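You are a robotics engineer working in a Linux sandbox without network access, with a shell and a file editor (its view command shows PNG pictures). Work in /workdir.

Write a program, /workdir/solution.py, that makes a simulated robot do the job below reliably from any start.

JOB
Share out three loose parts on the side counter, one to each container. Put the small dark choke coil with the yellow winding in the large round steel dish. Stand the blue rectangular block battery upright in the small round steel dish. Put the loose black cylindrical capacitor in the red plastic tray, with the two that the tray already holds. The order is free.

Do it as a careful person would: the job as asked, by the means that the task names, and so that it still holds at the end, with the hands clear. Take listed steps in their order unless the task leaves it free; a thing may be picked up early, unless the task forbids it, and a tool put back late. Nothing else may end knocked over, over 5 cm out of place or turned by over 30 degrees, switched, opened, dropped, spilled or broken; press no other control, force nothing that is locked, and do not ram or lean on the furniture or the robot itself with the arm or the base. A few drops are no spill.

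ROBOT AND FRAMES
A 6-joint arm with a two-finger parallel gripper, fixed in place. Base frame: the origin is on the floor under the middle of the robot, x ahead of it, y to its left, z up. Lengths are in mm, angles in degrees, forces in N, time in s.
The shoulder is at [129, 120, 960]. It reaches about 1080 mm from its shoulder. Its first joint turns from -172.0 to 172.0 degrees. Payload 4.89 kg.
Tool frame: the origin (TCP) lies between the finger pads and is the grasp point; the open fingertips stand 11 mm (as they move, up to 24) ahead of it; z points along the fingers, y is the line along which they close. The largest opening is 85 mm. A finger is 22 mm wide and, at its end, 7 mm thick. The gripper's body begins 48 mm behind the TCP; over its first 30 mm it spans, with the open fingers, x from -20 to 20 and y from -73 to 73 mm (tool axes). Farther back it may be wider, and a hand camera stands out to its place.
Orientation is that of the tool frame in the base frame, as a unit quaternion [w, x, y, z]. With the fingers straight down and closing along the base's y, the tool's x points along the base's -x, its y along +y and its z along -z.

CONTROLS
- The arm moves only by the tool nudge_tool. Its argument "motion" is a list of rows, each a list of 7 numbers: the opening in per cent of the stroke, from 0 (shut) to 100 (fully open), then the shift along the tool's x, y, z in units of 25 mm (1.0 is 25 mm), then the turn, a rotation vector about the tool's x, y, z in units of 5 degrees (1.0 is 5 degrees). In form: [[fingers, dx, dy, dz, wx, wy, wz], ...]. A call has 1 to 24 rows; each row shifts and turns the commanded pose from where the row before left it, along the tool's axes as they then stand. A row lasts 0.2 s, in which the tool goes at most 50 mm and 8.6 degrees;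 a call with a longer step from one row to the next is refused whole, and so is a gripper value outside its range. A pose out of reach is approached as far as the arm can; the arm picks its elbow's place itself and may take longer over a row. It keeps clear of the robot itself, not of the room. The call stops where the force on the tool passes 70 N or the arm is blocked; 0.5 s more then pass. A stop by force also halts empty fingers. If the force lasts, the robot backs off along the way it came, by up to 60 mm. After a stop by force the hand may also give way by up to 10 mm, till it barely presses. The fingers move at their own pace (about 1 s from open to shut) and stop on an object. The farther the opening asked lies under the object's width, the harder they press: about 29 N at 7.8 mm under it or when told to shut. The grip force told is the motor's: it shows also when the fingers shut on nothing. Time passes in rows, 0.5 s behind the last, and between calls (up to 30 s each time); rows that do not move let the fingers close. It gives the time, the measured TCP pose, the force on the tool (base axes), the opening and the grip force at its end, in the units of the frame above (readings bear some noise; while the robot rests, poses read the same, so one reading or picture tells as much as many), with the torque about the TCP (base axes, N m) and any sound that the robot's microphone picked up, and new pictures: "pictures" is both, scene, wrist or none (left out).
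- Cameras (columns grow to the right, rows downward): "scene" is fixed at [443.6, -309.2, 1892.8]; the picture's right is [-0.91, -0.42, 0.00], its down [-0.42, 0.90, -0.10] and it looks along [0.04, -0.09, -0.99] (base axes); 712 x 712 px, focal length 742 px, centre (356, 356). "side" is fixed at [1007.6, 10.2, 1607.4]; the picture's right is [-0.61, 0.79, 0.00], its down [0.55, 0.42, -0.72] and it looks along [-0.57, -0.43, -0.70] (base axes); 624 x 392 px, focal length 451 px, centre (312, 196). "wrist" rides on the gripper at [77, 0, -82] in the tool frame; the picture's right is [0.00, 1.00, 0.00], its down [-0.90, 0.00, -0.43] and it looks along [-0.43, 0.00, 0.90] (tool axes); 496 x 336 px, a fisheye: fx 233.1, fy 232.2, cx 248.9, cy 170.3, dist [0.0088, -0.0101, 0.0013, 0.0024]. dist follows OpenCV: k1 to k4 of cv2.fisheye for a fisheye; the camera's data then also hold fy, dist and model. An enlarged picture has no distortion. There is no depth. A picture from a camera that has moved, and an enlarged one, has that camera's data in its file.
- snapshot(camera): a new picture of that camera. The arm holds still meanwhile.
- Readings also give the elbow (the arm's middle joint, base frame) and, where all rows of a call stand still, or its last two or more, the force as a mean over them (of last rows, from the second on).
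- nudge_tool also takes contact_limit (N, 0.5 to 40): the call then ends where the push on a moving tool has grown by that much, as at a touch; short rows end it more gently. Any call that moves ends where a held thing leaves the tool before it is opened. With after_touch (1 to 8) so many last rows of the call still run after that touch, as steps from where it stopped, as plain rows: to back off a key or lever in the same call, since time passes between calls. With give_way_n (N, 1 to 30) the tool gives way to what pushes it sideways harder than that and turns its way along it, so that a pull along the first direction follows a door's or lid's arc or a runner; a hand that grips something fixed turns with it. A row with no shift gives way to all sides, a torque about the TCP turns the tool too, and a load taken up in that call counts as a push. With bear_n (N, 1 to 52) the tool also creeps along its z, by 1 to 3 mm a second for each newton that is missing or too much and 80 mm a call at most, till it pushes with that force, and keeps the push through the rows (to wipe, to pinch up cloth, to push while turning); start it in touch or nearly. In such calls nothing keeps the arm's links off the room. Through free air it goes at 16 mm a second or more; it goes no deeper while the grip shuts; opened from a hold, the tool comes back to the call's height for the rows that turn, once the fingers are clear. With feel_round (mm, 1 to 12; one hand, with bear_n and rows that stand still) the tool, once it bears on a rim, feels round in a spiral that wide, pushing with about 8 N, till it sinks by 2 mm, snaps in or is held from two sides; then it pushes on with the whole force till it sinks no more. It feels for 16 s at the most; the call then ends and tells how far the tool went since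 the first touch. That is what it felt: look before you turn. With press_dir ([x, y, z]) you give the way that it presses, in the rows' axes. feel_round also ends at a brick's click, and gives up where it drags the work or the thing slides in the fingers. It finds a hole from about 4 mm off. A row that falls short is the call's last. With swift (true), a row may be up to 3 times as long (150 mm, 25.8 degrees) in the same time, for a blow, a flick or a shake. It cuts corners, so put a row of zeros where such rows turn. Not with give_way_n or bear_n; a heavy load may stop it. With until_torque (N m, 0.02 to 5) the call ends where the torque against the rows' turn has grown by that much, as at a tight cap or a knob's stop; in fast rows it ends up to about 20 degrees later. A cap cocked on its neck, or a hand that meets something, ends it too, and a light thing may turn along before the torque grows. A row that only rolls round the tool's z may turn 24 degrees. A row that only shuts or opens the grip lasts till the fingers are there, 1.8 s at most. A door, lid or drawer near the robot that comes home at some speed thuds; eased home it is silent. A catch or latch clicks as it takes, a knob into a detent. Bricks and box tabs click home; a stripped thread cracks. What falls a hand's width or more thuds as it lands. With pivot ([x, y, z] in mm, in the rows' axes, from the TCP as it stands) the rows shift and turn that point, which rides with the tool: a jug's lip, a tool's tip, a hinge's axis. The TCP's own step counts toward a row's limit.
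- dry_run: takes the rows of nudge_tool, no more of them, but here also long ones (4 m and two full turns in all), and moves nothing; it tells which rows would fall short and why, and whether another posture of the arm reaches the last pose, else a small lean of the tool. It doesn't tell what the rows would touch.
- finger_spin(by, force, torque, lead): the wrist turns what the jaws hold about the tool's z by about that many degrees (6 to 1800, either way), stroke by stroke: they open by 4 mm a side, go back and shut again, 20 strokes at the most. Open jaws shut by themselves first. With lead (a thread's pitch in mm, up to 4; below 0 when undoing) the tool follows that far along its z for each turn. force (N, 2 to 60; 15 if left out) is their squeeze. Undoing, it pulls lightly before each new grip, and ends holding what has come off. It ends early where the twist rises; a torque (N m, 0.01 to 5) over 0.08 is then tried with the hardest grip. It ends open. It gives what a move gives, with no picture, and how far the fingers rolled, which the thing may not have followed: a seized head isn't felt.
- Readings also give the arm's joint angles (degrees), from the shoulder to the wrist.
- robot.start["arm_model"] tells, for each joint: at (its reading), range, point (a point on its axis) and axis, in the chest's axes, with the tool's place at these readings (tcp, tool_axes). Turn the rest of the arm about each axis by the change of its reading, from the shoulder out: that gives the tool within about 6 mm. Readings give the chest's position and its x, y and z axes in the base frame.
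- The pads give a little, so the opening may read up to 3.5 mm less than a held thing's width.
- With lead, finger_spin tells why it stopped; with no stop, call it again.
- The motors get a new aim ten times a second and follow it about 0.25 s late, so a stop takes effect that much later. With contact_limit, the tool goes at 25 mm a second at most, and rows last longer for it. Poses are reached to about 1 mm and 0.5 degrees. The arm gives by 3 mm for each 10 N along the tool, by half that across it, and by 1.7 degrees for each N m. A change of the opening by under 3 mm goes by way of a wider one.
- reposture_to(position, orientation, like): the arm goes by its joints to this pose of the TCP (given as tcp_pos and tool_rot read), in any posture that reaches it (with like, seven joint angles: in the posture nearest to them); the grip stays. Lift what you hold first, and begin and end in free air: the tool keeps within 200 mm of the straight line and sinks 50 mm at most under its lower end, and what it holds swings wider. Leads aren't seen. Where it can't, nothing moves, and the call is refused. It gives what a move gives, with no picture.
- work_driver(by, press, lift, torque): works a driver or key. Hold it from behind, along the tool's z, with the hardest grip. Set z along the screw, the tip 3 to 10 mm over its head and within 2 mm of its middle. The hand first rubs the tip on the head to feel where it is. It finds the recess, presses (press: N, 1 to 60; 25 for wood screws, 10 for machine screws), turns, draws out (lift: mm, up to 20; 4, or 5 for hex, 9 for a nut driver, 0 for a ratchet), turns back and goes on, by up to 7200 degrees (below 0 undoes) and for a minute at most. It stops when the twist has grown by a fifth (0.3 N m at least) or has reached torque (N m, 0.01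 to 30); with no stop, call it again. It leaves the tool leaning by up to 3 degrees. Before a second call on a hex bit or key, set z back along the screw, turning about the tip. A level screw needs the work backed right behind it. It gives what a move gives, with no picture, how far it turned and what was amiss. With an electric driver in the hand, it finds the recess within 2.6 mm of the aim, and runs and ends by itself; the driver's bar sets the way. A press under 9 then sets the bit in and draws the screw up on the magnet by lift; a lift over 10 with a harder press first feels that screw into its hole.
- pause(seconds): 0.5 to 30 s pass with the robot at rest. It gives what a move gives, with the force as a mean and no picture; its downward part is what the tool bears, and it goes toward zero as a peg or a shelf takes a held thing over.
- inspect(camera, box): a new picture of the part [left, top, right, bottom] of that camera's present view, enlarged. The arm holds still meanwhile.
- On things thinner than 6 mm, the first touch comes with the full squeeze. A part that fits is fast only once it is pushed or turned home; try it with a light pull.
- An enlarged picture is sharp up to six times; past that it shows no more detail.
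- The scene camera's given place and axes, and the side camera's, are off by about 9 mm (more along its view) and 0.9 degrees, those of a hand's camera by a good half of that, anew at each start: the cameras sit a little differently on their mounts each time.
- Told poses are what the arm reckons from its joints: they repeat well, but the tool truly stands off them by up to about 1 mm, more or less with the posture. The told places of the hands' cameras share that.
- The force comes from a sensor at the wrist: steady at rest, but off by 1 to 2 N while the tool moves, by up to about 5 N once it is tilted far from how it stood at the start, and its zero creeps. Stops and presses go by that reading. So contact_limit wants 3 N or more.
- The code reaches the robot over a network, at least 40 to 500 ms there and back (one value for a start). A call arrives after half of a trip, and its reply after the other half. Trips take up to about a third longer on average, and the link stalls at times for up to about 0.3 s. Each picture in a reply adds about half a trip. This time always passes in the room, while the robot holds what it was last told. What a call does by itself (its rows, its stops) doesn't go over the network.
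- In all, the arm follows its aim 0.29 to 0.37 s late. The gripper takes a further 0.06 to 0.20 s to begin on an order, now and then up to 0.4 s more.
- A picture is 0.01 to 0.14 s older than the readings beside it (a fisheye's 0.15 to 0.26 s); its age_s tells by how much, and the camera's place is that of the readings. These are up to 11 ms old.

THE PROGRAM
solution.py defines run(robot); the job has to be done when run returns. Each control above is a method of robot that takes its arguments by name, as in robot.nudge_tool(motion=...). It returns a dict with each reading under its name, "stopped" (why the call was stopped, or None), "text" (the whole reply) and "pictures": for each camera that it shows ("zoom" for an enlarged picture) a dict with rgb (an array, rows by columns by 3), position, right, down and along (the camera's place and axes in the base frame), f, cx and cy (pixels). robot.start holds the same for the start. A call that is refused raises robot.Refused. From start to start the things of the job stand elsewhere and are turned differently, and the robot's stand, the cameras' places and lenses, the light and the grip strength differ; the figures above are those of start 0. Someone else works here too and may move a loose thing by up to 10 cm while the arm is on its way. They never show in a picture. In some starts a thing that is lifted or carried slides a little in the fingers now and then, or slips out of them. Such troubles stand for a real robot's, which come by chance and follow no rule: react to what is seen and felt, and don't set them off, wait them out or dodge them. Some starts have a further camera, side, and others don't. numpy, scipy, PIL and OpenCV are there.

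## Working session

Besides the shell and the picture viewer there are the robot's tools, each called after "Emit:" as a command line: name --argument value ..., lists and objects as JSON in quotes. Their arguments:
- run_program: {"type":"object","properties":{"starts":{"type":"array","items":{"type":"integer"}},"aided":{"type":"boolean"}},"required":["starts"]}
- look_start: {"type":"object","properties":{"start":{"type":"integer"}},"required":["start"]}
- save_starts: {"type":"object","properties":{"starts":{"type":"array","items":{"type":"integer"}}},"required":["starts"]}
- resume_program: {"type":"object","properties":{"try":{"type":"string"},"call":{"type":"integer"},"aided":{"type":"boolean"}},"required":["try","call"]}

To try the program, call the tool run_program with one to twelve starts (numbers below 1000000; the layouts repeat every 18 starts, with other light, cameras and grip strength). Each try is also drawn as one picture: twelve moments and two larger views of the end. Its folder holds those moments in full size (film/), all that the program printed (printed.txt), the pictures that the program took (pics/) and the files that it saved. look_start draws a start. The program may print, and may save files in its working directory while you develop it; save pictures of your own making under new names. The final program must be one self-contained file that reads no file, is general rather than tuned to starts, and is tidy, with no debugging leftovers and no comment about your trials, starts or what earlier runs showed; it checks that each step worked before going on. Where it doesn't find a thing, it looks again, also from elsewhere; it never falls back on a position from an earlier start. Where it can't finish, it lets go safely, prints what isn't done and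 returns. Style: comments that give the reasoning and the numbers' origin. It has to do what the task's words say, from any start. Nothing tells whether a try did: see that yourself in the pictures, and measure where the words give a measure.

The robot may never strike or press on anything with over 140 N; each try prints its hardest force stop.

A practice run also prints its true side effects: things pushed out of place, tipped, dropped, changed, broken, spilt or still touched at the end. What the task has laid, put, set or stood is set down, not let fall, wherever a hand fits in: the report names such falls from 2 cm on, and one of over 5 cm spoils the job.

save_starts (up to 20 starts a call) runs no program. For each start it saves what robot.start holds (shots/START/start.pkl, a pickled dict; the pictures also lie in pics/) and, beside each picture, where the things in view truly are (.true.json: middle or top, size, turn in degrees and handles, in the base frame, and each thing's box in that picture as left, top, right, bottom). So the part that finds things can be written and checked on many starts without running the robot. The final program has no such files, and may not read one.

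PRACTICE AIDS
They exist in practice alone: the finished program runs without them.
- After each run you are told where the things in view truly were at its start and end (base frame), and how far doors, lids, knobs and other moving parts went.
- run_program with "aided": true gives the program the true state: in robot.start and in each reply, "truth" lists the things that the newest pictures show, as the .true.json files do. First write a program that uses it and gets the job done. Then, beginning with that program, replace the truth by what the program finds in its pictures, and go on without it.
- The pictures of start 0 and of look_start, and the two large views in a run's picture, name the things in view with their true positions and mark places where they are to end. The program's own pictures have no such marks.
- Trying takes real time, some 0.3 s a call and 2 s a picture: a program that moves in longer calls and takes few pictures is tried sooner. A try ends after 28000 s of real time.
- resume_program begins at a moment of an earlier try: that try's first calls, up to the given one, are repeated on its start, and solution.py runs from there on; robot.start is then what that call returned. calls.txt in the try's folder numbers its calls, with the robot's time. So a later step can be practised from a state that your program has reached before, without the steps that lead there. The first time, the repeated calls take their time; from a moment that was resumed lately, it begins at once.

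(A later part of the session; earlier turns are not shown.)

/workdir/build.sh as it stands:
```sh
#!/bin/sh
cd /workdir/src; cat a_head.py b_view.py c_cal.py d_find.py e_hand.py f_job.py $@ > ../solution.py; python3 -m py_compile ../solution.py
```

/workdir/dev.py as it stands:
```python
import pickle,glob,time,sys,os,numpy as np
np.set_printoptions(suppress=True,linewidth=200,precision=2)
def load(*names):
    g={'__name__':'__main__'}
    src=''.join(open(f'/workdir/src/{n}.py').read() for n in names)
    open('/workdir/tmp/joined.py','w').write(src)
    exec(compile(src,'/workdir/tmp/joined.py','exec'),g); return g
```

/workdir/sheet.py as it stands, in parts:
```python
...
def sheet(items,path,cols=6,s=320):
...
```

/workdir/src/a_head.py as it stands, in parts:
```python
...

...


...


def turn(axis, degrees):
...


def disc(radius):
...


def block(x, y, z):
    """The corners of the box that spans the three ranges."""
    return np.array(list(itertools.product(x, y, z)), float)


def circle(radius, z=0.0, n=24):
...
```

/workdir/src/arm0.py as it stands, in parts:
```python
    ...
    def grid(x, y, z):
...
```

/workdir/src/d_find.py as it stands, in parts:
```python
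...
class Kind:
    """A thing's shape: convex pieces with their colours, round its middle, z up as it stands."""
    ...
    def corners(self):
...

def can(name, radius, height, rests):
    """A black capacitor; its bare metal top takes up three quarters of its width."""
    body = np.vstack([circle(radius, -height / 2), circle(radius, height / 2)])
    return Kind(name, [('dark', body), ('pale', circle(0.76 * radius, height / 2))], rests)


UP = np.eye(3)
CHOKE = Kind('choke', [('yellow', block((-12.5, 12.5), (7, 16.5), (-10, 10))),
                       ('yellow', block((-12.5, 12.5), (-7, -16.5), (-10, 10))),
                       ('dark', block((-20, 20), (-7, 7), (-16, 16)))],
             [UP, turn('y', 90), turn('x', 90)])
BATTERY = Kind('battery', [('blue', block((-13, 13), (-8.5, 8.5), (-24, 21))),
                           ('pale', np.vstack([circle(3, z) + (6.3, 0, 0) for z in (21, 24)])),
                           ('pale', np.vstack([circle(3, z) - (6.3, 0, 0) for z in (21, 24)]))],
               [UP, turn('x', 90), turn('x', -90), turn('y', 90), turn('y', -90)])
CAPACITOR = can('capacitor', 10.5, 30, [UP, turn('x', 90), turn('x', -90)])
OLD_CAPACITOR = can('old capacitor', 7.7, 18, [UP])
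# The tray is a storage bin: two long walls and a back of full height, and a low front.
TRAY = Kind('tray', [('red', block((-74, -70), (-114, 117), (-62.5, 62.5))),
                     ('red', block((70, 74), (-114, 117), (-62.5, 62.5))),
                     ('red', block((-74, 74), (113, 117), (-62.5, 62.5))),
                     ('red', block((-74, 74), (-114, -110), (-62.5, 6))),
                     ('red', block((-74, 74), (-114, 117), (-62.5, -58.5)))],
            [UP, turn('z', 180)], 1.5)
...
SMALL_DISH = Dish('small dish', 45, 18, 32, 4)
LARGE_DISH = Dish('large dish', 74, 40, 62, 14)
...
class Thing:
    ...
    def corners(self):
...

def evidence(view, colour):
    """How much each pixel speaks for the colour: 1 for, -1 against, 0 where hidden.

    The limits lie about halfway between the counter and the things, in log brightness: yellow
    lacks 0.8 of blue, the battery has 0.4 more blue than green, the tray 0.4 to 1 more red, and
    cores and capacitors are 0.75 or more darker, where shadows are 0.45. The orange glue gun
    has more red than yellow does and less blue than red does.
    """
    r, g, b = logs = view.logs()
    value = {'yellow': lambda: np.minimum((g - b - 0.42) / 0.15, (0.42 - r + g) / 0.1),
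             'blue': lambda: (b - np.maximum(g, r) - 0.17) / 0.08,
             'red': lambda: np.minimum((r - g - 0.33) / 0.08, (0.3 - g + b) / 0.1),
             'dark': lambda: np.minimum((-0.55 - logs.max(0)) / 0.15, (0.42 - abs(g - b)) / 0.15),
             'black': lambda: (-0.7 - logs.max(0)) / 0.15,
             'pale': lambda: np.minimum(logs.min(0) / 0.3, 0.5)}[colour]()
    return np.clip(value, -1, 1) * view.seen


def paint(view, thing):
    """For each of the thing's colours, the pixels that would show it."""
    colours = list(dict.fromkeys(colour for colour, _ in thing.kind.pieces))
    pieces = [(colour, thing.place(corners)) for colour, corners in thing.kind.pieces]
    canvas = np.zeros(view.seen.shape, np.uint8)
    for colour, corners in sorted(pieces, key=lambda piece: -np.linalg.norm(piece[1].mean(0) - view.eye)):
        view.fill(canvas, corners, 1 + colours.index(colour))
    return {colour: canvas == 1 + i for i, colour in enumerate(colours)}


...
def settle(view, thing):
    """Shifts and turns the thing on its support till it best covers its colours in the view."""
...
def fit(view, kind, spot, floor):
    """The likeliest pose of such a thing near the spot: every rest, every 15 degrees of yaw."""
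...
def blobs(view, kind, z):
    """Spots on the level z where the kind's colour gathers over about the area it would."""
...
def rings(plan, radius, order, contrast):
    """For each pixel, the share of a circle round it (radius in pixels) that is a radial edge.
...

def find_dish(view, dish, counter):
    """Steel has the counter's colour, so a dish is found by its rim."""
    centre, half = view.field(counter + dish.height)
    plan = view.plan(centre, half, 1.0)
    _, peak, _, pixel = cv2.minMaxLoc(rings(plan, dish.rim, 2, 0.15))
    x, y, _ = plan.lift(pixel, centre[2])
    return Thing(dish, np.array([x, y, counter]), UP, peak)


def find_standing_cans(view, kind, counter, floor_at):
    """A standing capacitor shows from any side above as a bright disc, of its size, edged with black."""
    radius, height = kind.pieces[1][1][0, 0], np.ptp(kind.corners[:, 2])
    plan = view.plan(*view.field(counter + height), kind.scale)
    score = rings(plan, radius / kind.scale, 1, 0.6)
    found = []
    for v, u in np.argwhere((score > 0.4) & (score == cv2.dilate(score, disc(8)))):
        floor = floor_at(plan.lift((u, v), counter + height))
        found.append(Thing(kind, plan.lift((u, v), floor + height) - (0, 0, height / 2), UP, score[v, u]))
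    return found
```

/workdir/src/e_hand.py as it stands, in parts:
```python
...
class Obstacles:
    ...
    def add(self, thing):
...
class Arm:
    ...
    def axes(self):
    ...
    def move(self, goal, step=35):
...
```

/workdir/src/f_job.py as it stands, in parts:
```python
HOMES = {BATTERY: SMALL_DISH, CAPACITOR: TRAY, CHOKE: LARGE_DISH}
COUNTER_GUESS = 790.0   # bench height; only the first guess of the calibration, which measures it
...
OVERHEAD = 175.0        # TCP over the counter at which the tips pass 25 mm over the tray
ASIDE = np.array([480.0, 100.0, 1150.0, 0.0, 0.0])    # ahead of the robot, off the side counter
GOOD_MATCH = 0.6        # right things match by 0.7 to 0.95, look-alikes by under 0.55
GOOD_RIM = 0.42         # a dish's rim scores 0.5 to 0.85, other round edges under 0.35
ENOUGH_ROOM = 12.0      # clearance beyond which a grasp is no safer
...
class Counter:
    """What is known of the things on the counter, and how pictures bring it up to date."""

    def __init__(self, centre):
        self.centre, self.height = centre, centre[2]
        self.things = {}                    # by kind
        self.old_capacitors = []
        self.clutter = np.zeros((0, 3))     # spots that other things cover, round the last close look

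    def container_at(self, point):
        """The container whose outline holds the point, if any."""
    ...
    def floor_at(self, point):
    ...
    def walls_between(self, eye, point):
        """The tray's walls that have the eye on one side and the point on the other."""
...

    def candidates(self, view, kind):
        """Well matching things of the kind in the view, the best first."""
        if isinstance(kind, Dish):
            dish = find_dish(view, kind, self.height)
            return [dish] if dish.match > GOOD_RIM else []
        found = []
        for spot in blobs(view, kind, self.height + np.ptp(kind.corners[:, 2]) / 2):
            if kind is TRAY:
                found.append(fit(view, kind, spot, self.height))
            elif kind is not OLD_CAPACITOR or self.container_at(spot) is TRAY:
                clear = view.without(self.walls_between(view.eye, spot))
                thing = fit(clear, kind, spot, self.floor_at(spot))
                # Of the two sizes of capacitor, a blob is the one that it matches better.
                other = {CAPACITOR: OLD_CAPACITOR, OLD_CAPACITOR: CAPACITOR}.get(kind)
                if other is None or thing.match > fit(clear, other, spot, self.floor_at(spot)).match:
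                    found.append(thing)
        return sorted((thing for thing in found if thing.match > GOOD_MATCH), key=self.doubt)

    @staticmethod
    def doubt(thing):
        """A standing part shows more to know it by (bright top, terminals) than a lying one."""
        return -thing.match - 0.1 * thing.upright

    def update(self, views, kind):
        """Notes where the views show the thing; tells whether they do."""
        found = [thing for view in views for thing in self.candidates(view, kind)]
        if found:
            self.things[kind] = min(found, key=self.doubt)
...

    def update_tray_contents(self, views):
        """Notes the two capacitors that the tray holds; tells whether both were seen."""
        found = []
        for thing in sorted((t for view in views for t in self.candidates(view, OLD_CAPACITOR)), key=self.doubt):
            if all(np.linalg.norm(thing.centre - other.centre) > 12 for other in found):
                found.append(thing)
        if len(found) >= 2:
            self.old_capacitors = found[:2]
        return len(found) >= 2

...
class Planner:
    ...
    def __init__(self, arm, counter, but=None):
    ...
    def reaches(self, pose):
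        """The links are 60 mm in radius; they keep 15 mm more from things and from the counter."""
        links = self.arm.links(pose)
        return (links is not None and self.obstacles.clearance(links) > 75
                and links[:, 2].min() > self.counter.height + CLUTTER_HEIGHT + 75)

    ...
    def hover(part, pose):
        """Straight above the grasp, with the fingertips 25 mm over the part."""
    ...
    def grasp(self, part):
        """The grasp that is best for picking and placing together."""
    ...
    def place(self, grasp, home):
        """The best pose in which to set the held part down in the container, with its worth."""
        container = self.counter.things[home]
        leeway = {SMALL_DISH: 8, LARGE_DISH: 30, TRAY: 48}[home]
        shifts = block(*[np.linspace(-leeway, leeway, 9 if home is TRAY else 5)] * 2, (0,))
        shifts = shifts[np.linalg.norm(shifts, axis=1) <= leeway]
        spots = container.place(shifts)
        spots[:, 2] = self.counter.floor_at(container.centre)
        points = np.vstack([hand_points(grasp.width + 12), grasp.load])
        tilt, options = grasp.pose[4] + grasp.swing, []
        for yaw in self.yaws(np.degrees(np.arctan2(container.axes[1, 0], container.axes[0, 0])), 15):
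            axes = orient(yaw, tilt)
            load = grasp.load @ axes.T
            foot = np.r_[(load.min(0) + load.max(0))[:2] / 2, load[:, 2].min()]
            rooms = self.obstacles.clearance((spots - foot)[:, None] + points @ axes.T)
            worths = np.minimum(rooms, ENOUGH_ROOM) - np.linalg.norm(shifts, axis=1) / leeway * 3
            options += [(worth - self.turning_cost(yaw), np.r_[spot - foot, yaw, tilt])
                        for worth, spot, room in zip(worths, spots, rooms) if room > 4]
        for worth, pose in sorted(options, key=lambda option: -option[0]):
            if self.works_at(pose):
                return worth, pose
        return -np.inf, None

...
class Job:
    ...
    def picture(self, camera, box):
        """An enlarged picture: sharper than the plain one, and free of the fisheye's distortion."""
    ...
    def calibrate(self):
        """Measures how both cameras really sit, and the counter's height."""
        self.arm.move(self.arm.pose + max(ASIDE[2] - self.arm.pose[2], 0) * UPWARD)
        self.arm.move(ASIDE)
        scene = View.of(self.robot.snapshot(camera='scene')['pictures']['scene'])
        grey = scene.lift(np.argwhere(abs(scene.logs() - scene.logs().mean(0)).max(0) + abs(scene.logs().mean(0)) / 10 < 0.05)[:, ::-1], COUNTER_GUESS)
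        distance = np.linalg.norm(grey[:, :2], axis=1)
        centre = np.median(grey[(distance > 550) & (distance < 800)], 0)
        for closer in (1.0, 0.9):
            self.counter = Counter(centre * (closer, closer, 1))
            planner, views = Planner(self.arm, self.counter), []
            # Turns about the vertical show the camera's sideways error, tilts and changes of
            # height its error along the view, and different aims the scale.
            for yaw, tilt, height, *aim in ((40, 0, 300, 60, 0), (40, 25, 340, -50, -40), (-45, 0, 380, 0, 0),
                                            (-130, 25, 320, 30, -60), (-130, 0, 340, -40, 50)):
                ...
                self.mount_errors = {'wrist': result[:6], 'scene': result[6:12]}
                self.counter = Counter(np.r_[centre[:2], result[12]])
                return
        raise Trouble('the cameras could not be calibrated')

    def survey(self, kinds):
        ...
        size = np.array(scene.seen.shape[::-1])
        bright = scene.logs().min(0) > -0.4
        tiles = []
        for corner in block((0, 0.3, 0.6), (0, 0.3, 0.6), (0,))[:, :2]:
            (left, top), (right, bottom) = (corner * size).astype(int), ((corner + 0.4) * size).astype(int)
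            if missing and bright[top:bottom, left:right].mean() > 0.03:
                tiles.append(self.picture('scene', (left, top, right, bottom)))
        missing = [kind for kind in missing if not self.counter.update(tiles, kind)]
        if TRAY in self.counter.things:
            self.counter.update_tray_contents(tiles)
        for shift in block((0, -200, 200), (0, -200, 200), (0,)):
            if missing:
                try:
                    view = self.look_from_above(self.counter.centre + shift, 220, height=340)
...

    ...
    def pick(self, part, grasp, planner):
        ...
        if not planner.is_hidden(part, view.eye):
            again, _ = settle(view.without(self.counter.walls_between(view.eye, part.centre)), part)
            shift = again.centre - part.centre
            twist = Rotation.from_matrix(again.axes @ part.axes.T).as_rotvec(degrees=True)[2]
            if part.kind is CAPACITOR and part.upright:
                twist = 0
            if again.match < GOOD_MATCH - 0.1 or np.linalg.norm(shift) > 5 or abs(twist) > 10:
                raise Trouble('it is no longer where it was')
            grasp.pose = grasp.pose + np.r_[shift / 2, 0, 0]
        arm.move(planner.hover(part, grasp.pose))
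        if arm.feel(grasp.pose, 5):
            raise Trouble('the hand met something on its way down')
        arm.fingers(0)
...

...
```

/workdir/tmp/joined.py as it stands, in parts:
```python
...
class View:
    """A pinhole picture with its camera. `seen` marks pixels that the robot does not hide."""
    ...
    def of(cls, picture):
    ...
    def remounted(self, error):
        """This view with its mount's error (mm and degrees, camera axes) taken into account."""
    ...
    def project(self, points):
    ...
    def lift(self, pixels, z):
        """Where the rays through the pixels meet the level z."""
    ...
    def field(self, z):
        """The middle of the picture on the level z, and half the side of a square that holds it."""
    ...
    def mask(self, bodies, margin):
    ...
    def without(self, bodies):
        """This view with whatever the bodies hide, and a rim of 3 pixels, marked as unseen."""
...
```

View /workdir/tmp/a.png

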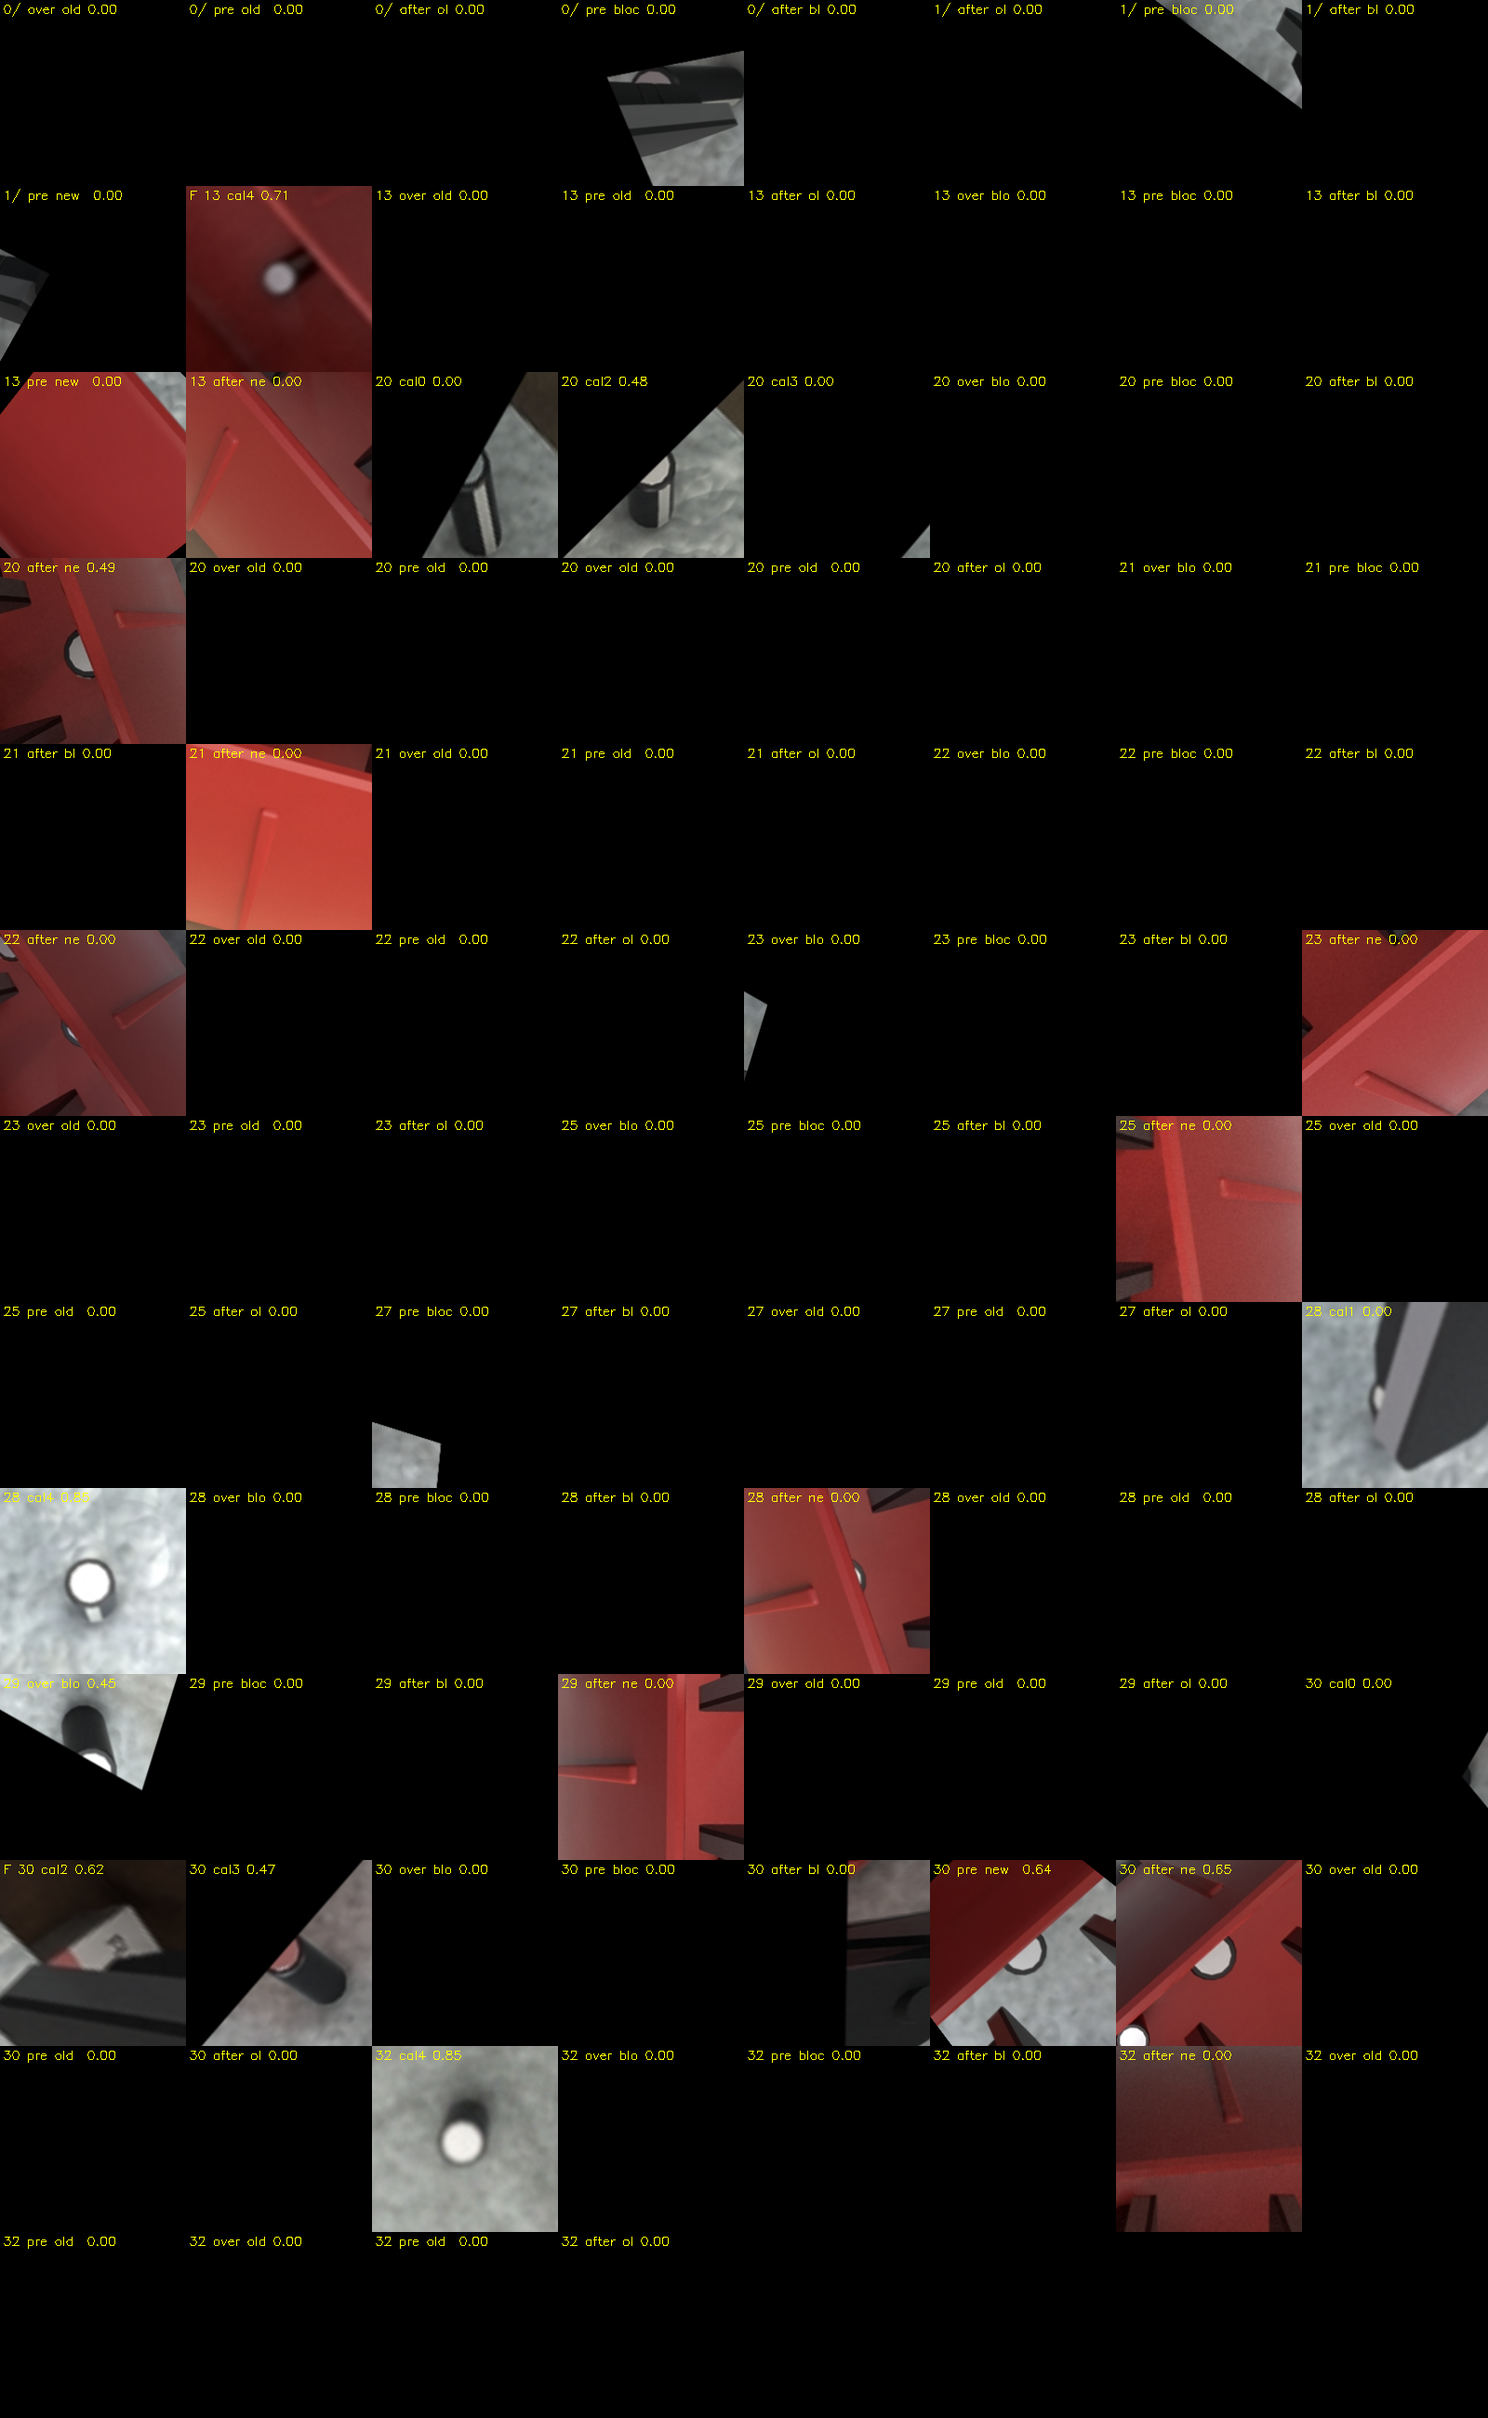

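```bash
cd /workdir && python3 - <<'E'
s=open('src/d_find.py').read()
s=s.replace('''def can(name, radius, height, rests):
    """A black capacitor; its bare metal top takes up three quarters of its width."""
    body = np.vstack([circle(radius, -height / 2), circle(radius, height / 2)])
    return Kind(name, [('dark', body), ('pale', circle(0.76 * radius, height / 2))], rests)
''','''def can(name, radius, height, rests):
    """A black capacitor; its bare metal top takes up three quarters of its width.

    Standing, it is found by that top, so only the lying rests are listed.
    """
    body = np.vstack([circle(radius, -height / 2), circle(radius, height / 2)])
    return Kind(name, [('dark', body), ('pale', circle(0.76 * radius, height / 2))], rests)
''')
s=s.replace("[UP, turn('x', 90), turn('x', -90)])\nOLD_CAPACITOR = can('old capacitor', 7.7, 18, [UP])","[turn('x', 90), turn('x', -90)])\nOLD_CAPACITOR = can('old capacitor', 7.7, 18, [])")
s=s.replace('''    has more red than yellow does and less blue than red does.
''','''    has more red than yellow does and less blue than red does. Black is whatever is darker than
    any shadow, of any hue; that includes the floor of the room.
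''')
s+='''

def find_bench(view, centre):
    """The outline of the bench top: the largest bright patch, as the floor round it is dark."""
    plan = view.plan(centre, 900, 5.0)
    bright = cv2.morphologyEx(((plan.logs().max(0) > -0.45) & plan.seen).astype(np.uint8), cv2.MORPH_OPEN, disc(5))
    labels = cv2.connectedComponents(bright)[1]
    pixels = np.argwhere(labels == 1 + np.bincount(labels.ravel())[1:].argmax())[:, ::-1]
    return cv2.convexHull(plan.lift(pixels, centre[2])[:, :2].astype(np.float32))
'''
open('src/d_find.py','w').write(s)

s=open('src/f_job.py').read()
a=s.index("    def candidates(self, view, kind):"); b=s.index("    @staticmethod\n    def doubt")
s=s[:a]+'''    def on_bench(self, point):
        """Within the bench's outline, or at most 30 mm beyond it as the tray may be."""
        return cv2.pointPolygonTest(self.outline, (float(point[0]), float(point[1])), True) > -30

    def candidates(self, view, kind):
        """Things of the kind on the bench that the view bears out well."""
        if isinstance(kind, Dish):
            return [dish for dish in find_dishes(view, kind, self.height)
                    if dish.match > GOOD_RIM and self.on_bench(dish.centre)]
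        if kind in (CAPACITOR, OLD_CAPACITOR):
            found = [thing for thing in find_standing_cans(view, kind, self.height, self.floor_at)
                     if thing.match > GOOD_TOP and self.on_bench(thing.centre)]
            # Lying, it is a mere dark patch, so it is sought that way only where it may have fallen.
            if found or kind not in self.upset:
                return found
        spots = filter(self.on_bench, blobs(view, kind, self.height + np.ptp(kind.corners[:, 2]) / 2))
        if kind is TRAY:
            found = [fit(view, kind, spot, self.height) for spot in spots]
        else:
            found = [fit(view.without(self.walls_between(view.eye, spot)), kind, spot, self.floor_at(spot))
                     for spot in spots]
        return [thing for thing in found if thing.match > GOOD_MATCH]

'''+s[b:]
s=s.replace("return -thing.match - 0.1 * thing.upright","return -thing.match - (0.3 if thing.kind is CAPACITOR else 0.1) * thing.upright")
s=s.replace('''    def __init__(self, centre):
        self.centre, self.height = centre, centre[2]
        self.things = {}                    # by kind
''','''    def __init__(self, centre, outline=None):
        self.centre, self.height, self.outline = centre, centre[2], outline
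        self.things = {}                    # by kind
        self.upset = set()                  # the kinds that may have fallen over
''')
s=s.replace('''        for thing in sorted((t for view in views for t in self.candidates(view, OLD_CAPACITOR)), key=self.doubt):
            if all(np.linalg.norm(thing.centre - other.centre) > 12 for other in found):
                found.append(thing)''','''        for thing in sorted((t for view in views for t in self.candidates(view, OLD_CAPACITOR)), key=self.doubt):
            new = all(np.linalg.norm(thing.centre - other.centre) > 12 for other in found)
            if new and self.container_at(thing.centre) is TRAY:
                found.append(thing)''')
s=s.replace('''GOOD_RIM =''','''GOOD_TOP = 0.78         # a capacitor's top scores 0.85 to 0.95, other bright spots under 0.72
GOOD_RIM =''')
s=s.replace('''        """The links are 60 mm in radius; they keep 15 mm more from things and from the counter."""
        links = self.arm.links(pose)
''','''        """The links are 60 mm in radius; they keep 15 mm more from things and from the counter."""
        links = self.arm.links(pose) if np.linalg.norm(pose[:2]) > PEDESTAL else None
''')
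s=s.replace('''ASIDE = np''','''PEDESTAL = 330.0        # a TCP nearer to the robot's middle brings the hand up against its stand
ASIDE = np''')
s=s.replace('''                self.counter = Counter(np.r_[centre[:2], result[12]])
''','''                centre = np.r_[centre[:2], result[12]]
                self.counter = Counter(centre, find_bench(scene.remounted(result[6:12]), centre))
''')
s=s.replace('''        grey = scene.lift(np.argwhere(abs(scene.logs() - scene.logs().mean(0)).max(0) + abs(scene.logs().mean(0)) / 10 < 0.05)[:, ::-1], COUNTER_GUESS)
''','''        # The place to calibrate over: the middle of the grey counter at a handy reach.
        logs = scene.logs()
        neutral = (np.ptp(logs, axis=0) < 0.08) & (abs(logs.mean(0)) < 0.3)
        grey = scene.lift(np.argwhere(neutral)[:, ::-1], COUNTER_GUESS)
''')
s=s.replace('''        bright = scene.logs().min(0) > -0.4
        tiles = []
        for corner in block((0, 0.3, 0.6), (0, 0.3, 0.6), (0,))[:, :2]:
            (left, top), (right, bottom) = (corner * size).astype(int), ((corner + 0.4) * size).astype(int)
            if missing and bright[top:bottom, left:right].mean() > 0.03:
                tiles.append(self.picture('scene', (left, top, right, bottom)))
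''','''        samples = block(*[np.linspace(0, 0.4, 5)] * 2)
        tiles = [self.picture('scene', [*(corner * size), *((corner + 0.4) * size)])
                 for corner in block(*[(0, 0.3, 0.6)] * 2)
                 if missing and any(map(self.counter.on_bench, scene.lift((corner + samples) * size, self.counter.height)))]
''')
s=s.replace('''        for shift in block((0, -200, 200), (0, -200, 200), (0,)):
            if missing:
''','''        self.counter.upset.update(missing)
        missing = [kind for kind in missing if not self.counter.update(tiles, kind)]
        for shift in block((0, -200, 200), (0, -200, 200), (0,)):
            if missing and self.counter.on_bench(self.counter.centre + shift):
''')
s=s.replace('''            again, _ = settle(view.without(self.counter.walls_between(view.eye, part.centre)), part)
            shift = again.centre - part.centre
            twist = Rotation.from_matrix(again.axes @ part.axes.T).as_rotvec(degrees=True)[2]
            if part.kind is CAPACITOR and part.upright:
                twist = 0
''','''            again = self.counter.track(view, part)
            shift = again.centre - part.centre
            twist = Rotation.from_matrix(again.axes @ part.axes.T).as_rotvec(degrees=True)[2]
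''')
s=s.replace('''        arm.move(planner.hover(part, grasp.pose))
''','''        arm.move(planner.hover(part, grasp.pose))
        self.counter.upset.add(part.kind)
''')
s=s.replace('''    def update_tray_contents(''','''    def track(self, view, part):
        """The part as the view shows it, resting as before and near where it was."""
        view = view.without(self.walls_between(view.eye, part.centre))
        if part.kind is not CAPACITOR or not part.upright:
            return settle(view, part)[0]
        return min(find_standing_cans(view, CAPACITOR, self.height, self.floor_at), key=self.doubt,
                   default=Thing(CAPACITOR, part.centre, UP))

    def update_tray_contents(''')
s=s.replace("shifts = block(*[np.linspace(-leeway, leeway, 9 if home is TRAY else 5)] * 2, (0,))","shifts = block(*[np.linspace(-leeway, leeway, 9 if home is TRAY else 5)] * 2, (0,))")
open('src/f_job.py','w').write(s)

s=open('src/a_head.py').read()
s=s.replace('''def block(x, y, z):
    """The corners of the box that spans the three ranges."""
    return np.array(list(itertools.product(x, y, z)), float)''','''def block(*ranges):
    """All points with a coordinate from each range: a box's corners, or a grid."""
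    return np.array(list(itertools.product(*ranges)), float)''')
open('src/a_head.py','w').write(s)

s=open('src/d_find.py').read()
a=s.index('def find_dish(');b=s.index('def find_standing_cans')
s=s[:a]+'''def peaks(score, least):
    """Column, row and value of each local maximum above `least`."""
    return [(u, v, score[v, u]) for v, u in np.argwhere((score > least) & (score == cv2.dilate(score, disc(8))))]


def find_dishes(view, dish, counter):
    """Steel has the counter's colour, so a dish is found by its rim."""
    centre, half = view.field(counter + dish.height)
    plan = view.plan(centre, half, 1.0)
    return [Thing(dish, plan.lift((u, v), centre[2]) - (0, 0, dish.height), UP, score)
            for u, v, score in peaks(rings(plan, dish.rim, 2, 0.15), 0.25)]


'''+s[b:]
s=s.replace('''    score = rings(plan, radius / kind.scale, 1, 0.6)
    found = []
    for v, u in np.argwhere((score > 0.4) & (score == cv2.dilate(score, disc(8)))):
''','''    found = []
    for u, v, score in peaks(rings(plan, radius / kind.scale, 1, 0.6), 0.4):
''').replace("UP, score[v, u]))","UP, score))")
open('src/d_find.py','w').write(s)
E
./build.sh z_debug.py
cat > t5.py <<'E'
from dev import *
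from sheet import sheet
globals().update(load('a_head','b_view','c_cal','d_find','e_hand','f_job'))
cal=pickle.load(open('tmp/cal.pkl','rb'))
N={'block battery':BATTERY,'old choke':CHOKE,'scrap tray':TRAY,'screw dish':SMALL_DISH,'sorting dish':LARGE_DISH}
st={}; items=[]; B=[]
for f in list(cal):
    S=pickle.load(open(f,'rb')); x=cal[f]
    sc=[s for s in S if s[0]=='scene'][0]; v=View.of(sc[1]).remounted(x[6:12]); c0=np.array([550,-380,790.])
    C=Counter(c0,find_bench(v,c0)); im=v.rgb.copy(); cv2.polylines(im,[v.project(np.c_[C.outline[:,0],np.full(len(C.outline),790)]).astype(np.int32)],True,(0,255,0),3); B.append((f[14:16],im))
    T={}
    for tag,pic,truth,pose,gap in S:
        for t in truth:
            n=t['name']
            if n not in N or (n=='old choke' and t['size'][0]<38) or (n=='screw dish' and 'top' not in t): continue
            T[N[n]]=t
        if not tag.startswith(('over','scene','cal2')) or tag=='scene end': continue
        v=View.of(pic).remounted(x[6:12] if tag.startswith('scene') else x[:6])
        for k,t in list(T.items())+[(CAPACITOR,None)]:
            if tag=='scene' and k in HOMES: continue
            c=np.array(t.get('centre',t.get('top'))) if t else np.zeros(3); t0=time.time()
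            if isinstance(k,Dish): F=[a for a in find_dishes(v,k,790) if C.on_bench(a.centre)]
            else: F=[fit(v,k,s,790) for s in blobs(v,k,790+np.ptp(k.corners[:,2])/2) if C.on_bench(s)]
            if k is CAPACITOR:
                st_=[a for a in find_standing_cans(v,k,790,lambda p:790) if a.match>.78]
                F=[a for a in F if all(np.linalg.norm(a.centre-b.centre)>30 for b in st_)]
            good=[a for a in F if np.linalg.norm((a.centre-c)[:2])<12]; bad=[a for a in F if np.linalg.norm((a.centre-c)[:2])>=12]
            for a in bad:
                if a.match>(0.38 if isinstance(k,Dish) else .6): items.append((f'{f[14:16]} {tag[:5]} {k.name[:7]} {a.match:.2f}',v.plan(a.centre,100 if k not in HOMES else 50,.5).rgb))
            g=max(good,key=lambda a:a.match) if good else None
            s=st.setdefault((k.name,tag[:3]),[[],[]]); s[1].append(max([a.match for a in bad]+[0]))
            if g and (tag=='scene' or tag[:3]=='cal' or t['name'] in tag):
                s[0].append((np.linalg.norm((g.centre-c)[:2]),g.match))
                if k is TRAY and abs((np.degrees(np.arctan2(g.axes[1,0],g.axes[0,0]))-t['yaw']+90)%180-90)>3: print('yaw',f,tag)
for k in sorted(st):
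    a=np.array(st[k][0]+([] if st[k][0] else [(0,0)])); print(k,len(a),'err',np.percentile(a[:,0],[50,100]),'match',np.percentile(a[:,1],[0,20,50]),'false',np.percentile(st[k][1],[50,100]))
sheet(B,'tmp/b.png',5,280); sheet(items[:40],'tmp/a.png',8,200); print(len(items))
E
python3 t5.py
```

```text
('battery', 'cal') 13 err [1.2 2.3] match [0.62 0.77 0.8 ] false [0.29 0.33]
('battery', 'ove') 13 err [1.24 2.42] match [0.76 0.81 0.87] false [0.   0.83]
('capacitor', 'cal') 1 err [0. 0.] match [0. 0. 0.] false [0.72 0.96]
('capacitor', 'ove') 1 err [0. 0.] match [0. 0. 0.] false [0.64 0.87]
('choke', 'cal') 13 err [1.33 2.95] match [0.8  0.83 0.84] false [0.   0.44]
('choke', 'ove') 15 err [1.02 1.82] match [0.91 0.92 0.93] false [0.   0.58]
('large dish', 'cal') 13 err [2.08 3.05] match [0.57 0.64 0.68] false [0.36 0.42]
('large dish', 'ove') 1 err [0. 0.] match [0. 0. 0.] false [0.   0.28]
('large dish', 'sce') 13 err [1.31 3.  ] match [0.62 0.67 0.72] false [0.4  0.54]
('small dish', 'cal') 13 err [1.4  5.82] match [0.45 0.8  0.82] false [0.47 0.51]
('small dish', 'ove') 1 err [0. 0.] match [0. 0. 0.] false [0.25 0.42]
('small dish', 'sce') 13 err [1.65 3.61] match [0.65 0.72 0.77] false [0.45 0.52]
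('tray', 'cal') 8 err [5.19 8.23] match [0. 0. 0.] false [0. 0.]
('tray', 'ove') 1 err [0. 0.] match [0. 0. 0.] false [0. 0.]
('tray', 'sce') 13 err [3.06 6.87] match [0.78 0.95 0.96] false [0.   0.04]
161
```

View /workdir/tmp/a.png

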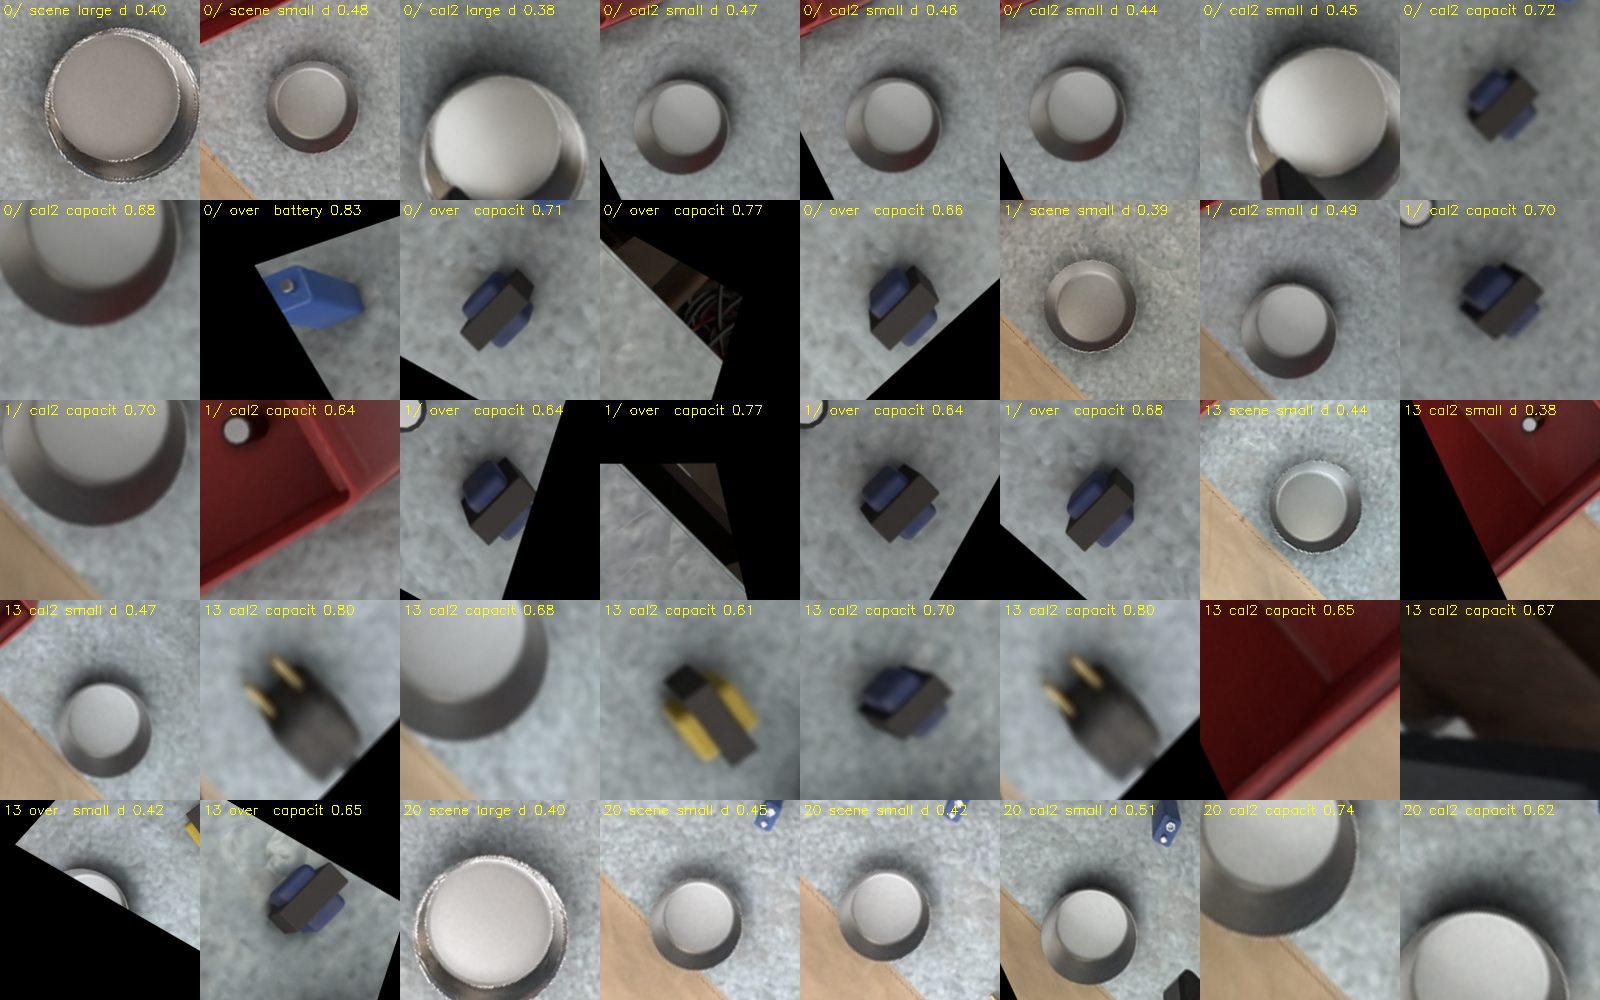

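View /workdir/tmp/b.png

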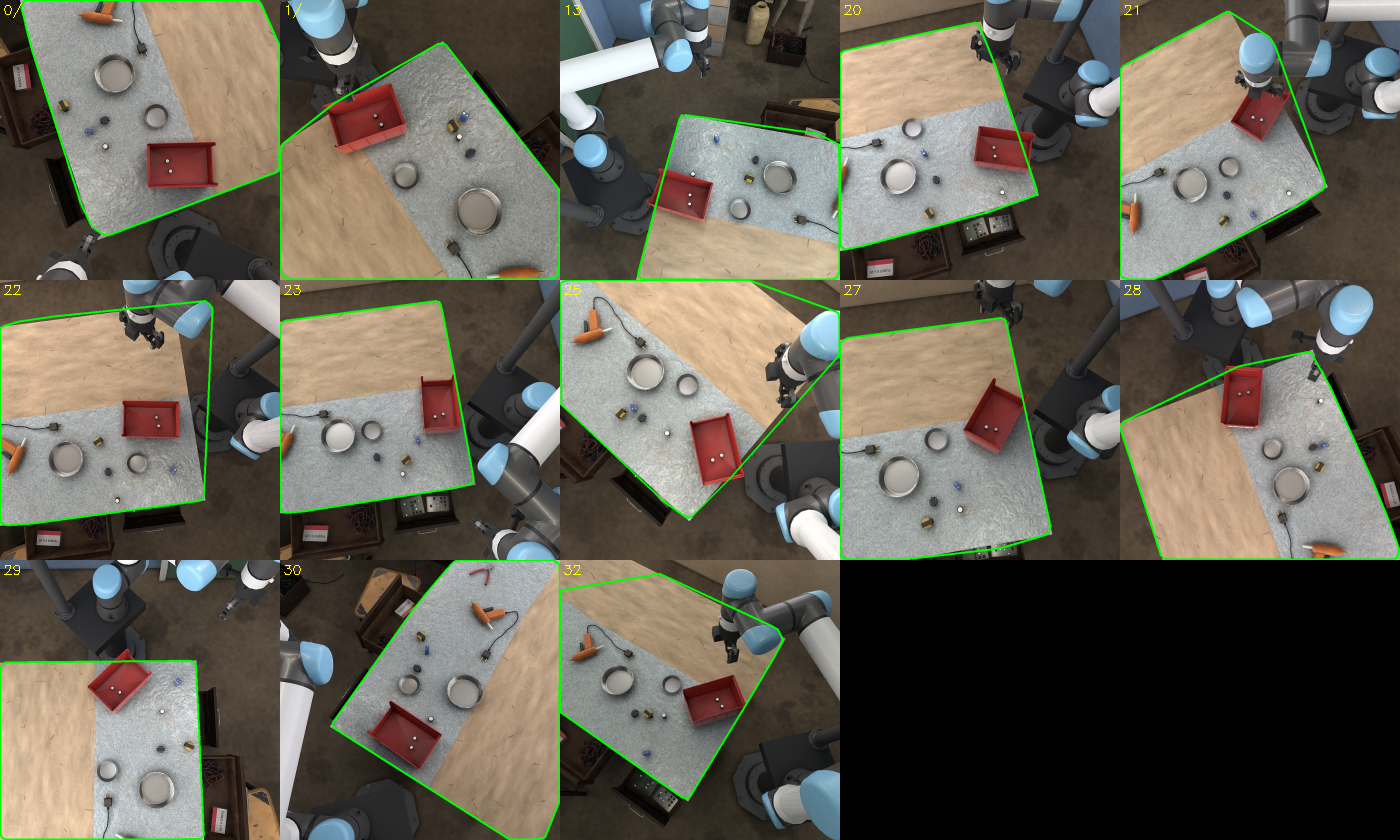

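```bash
cd /workdir && python3 - <<'E'
s=open('src/d_find.py').read()
a=s.index("def evidence(");b=s.index("def paint(")
s=s[:a]+'''def evidence(view, colour):
    """How much each pixel speaks for the colour: 1 for, -1 against, 0 where hidden.

    The limits lie about halfway between the counter and the things, in log brightness: yellow
    lacks 0.8 of blue, the battery has 0.4 more blue than green, the tray 0.4 to 1 more red, and
    cores and capacitors are 0.75 or more darker, where shadows are 0.45. The orange glue gun
    has more red than yellow does and less blue than red does. Black is whatever is darker than
    shadows get, whatever its hue; that takes in the floor of the room.
    """
    r, g, b = logs = view.logs()
    # The shaded inside of the tray is as dim as a dark thing, so a red hue counts as light.
    light = logs.max(0) + np.clip(r - g - 0.3, 0, 0.4)
    value = {'yellow': lambda: np.minimum((g - b - 0.42) / 0.15, (0.42 - r + g) / 0.1),
             'blue': lambda: (b - np.maximum(g, r) - 0.17) / 0.08,
             'red': lambda: np.minimum((r - g - 0.33) / 0.08, (0.3 - g + b) / 0.1),
             'dark': lambda: np.minimum((-0.55 - light) / 0.15, (0.32 - abs(g - b - 0.1)) / 0.15),
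             'black': lambda: (-0.7 - light) / 0.15,
             'pale': lambda: np.minimum(logs.min(0) / 0.3, 0.5)}[colour]()
    return np.clip(value, -1, 1) * view.seen


'''+s[b:]
open('src/d_find.py','w').write(s)
s=open('src/f_job.py').read()
s=s.replace("GOOD_RIM = 0.42         # a dish's rim scores 0.5 to 0.85, other round edges under 0.35","GOOD_RIM = 0.55         # a dish's rim scores 0.6 to 0.85, other round edges up to 0.5")
s=s.replace('''        return [thing for thing in found if thing.match > GOOD_MATCH]
''','''        return [thing for thing in found if thing.match > GOOD_MATCH and (kind is not CAPACITOR or self.is_new(thing))]

    def is_new(self, thing):
        """Whether the place was clear at first, which tells a fallen capacitor from a plug or a core."""
        covered = self.backdrop.mask([thing.corners], 0)
        return (covered.any() and (evidence(self.backdrop, 'dark')[covered] > 0).mean() < 0.25
                and all(np.linalg.norm(thing.centre - other.centre) > 18
                        for other in [*self.old_capacitors, *map(self.things.get, (CHOKE, BATTERY))] if other))
''')
s=s.replace('''        self.upset = set() ''','''        self.backdrop = None                # the first overview, less the three parts
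        self.upset = set() ''')
s=s.replace('''        self.counter.upset.update(missing)
        missing = [kind for kind in missing if not self.counter.update(tiles, kind)]
''','''        if self.counter.backdrop is None:
            parts = [thing.corners for kind, thing in self.counter.things.items() if kind in HOMES]
            self.counter.backdrop = scene.without(parts)
        self.counter.upset.update(missing)
        missing = [kind for kind in missing if not self.counter.update(tiles, kind)]
''')
open('src/f_job.py','w').write(s)
E
./build.sh z_debug.py; python3 t5.py
```

```text
('battery', 'cal') 13 err [1.2 2.3] match [0.62 0.77 0.8 ] false [0.29 0.33]
('battery', 'ove') 13 err [1.24 2.42] match [0.76 0.81 0.87] false [0.   0.83]
('capacitor', 'cal') 1 err [0. 0.] match [0. 0. 0.] false [0.68 0.95]
('capacitor', 'ove') 1 err [0. 0.] match [0. 0. 0.] false [0.57 0.87]
('choke', 'cal') 13 err [1.33 2.95] match [0.8  0.83 0.84] false [0.   0.44]
('choke', 'ove') 15 err [1.02 1.82] match [0.91 0.92 0.93] false [0.   0.58]
('large dish', 'cal') 13 err [2.08 3.05] match [0.57 0.64 0.68] false [0.36 0.42]
('large dish', 'ove') 1 err [0. 0.] match [0. 0. 0.] false [0.   0.28]
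('large dish', 'sce') 13 err [1.31 3.  ] match [0.62 0.67 0.72] false [0.4  0.54]
('small dish', 'cal') 13 err [1.4  5.82] match [0.45 0.8  0.82] false [0.47 0.51]
('small dish', 'ove') 1 err [0. 0.] match [0. 0. 0.] false [0.25 0.42]
('small dish', 'sce') 13 err [1.65 3.61] match [0.65 0.72 0.77] false [0.45 0.52]
('tray', 'cal') 8 err [5.19 8.23] match [0. 0. 0.] false [0. 0.]
('tray', 'ove') 1 err [0. 0.] match [0. 0. 0.] false [0. 0.]
('tray', 'sce') 13 err [3.06 6.87] match [0.78 0.95 0.96] false [0.   0.04]
123
```

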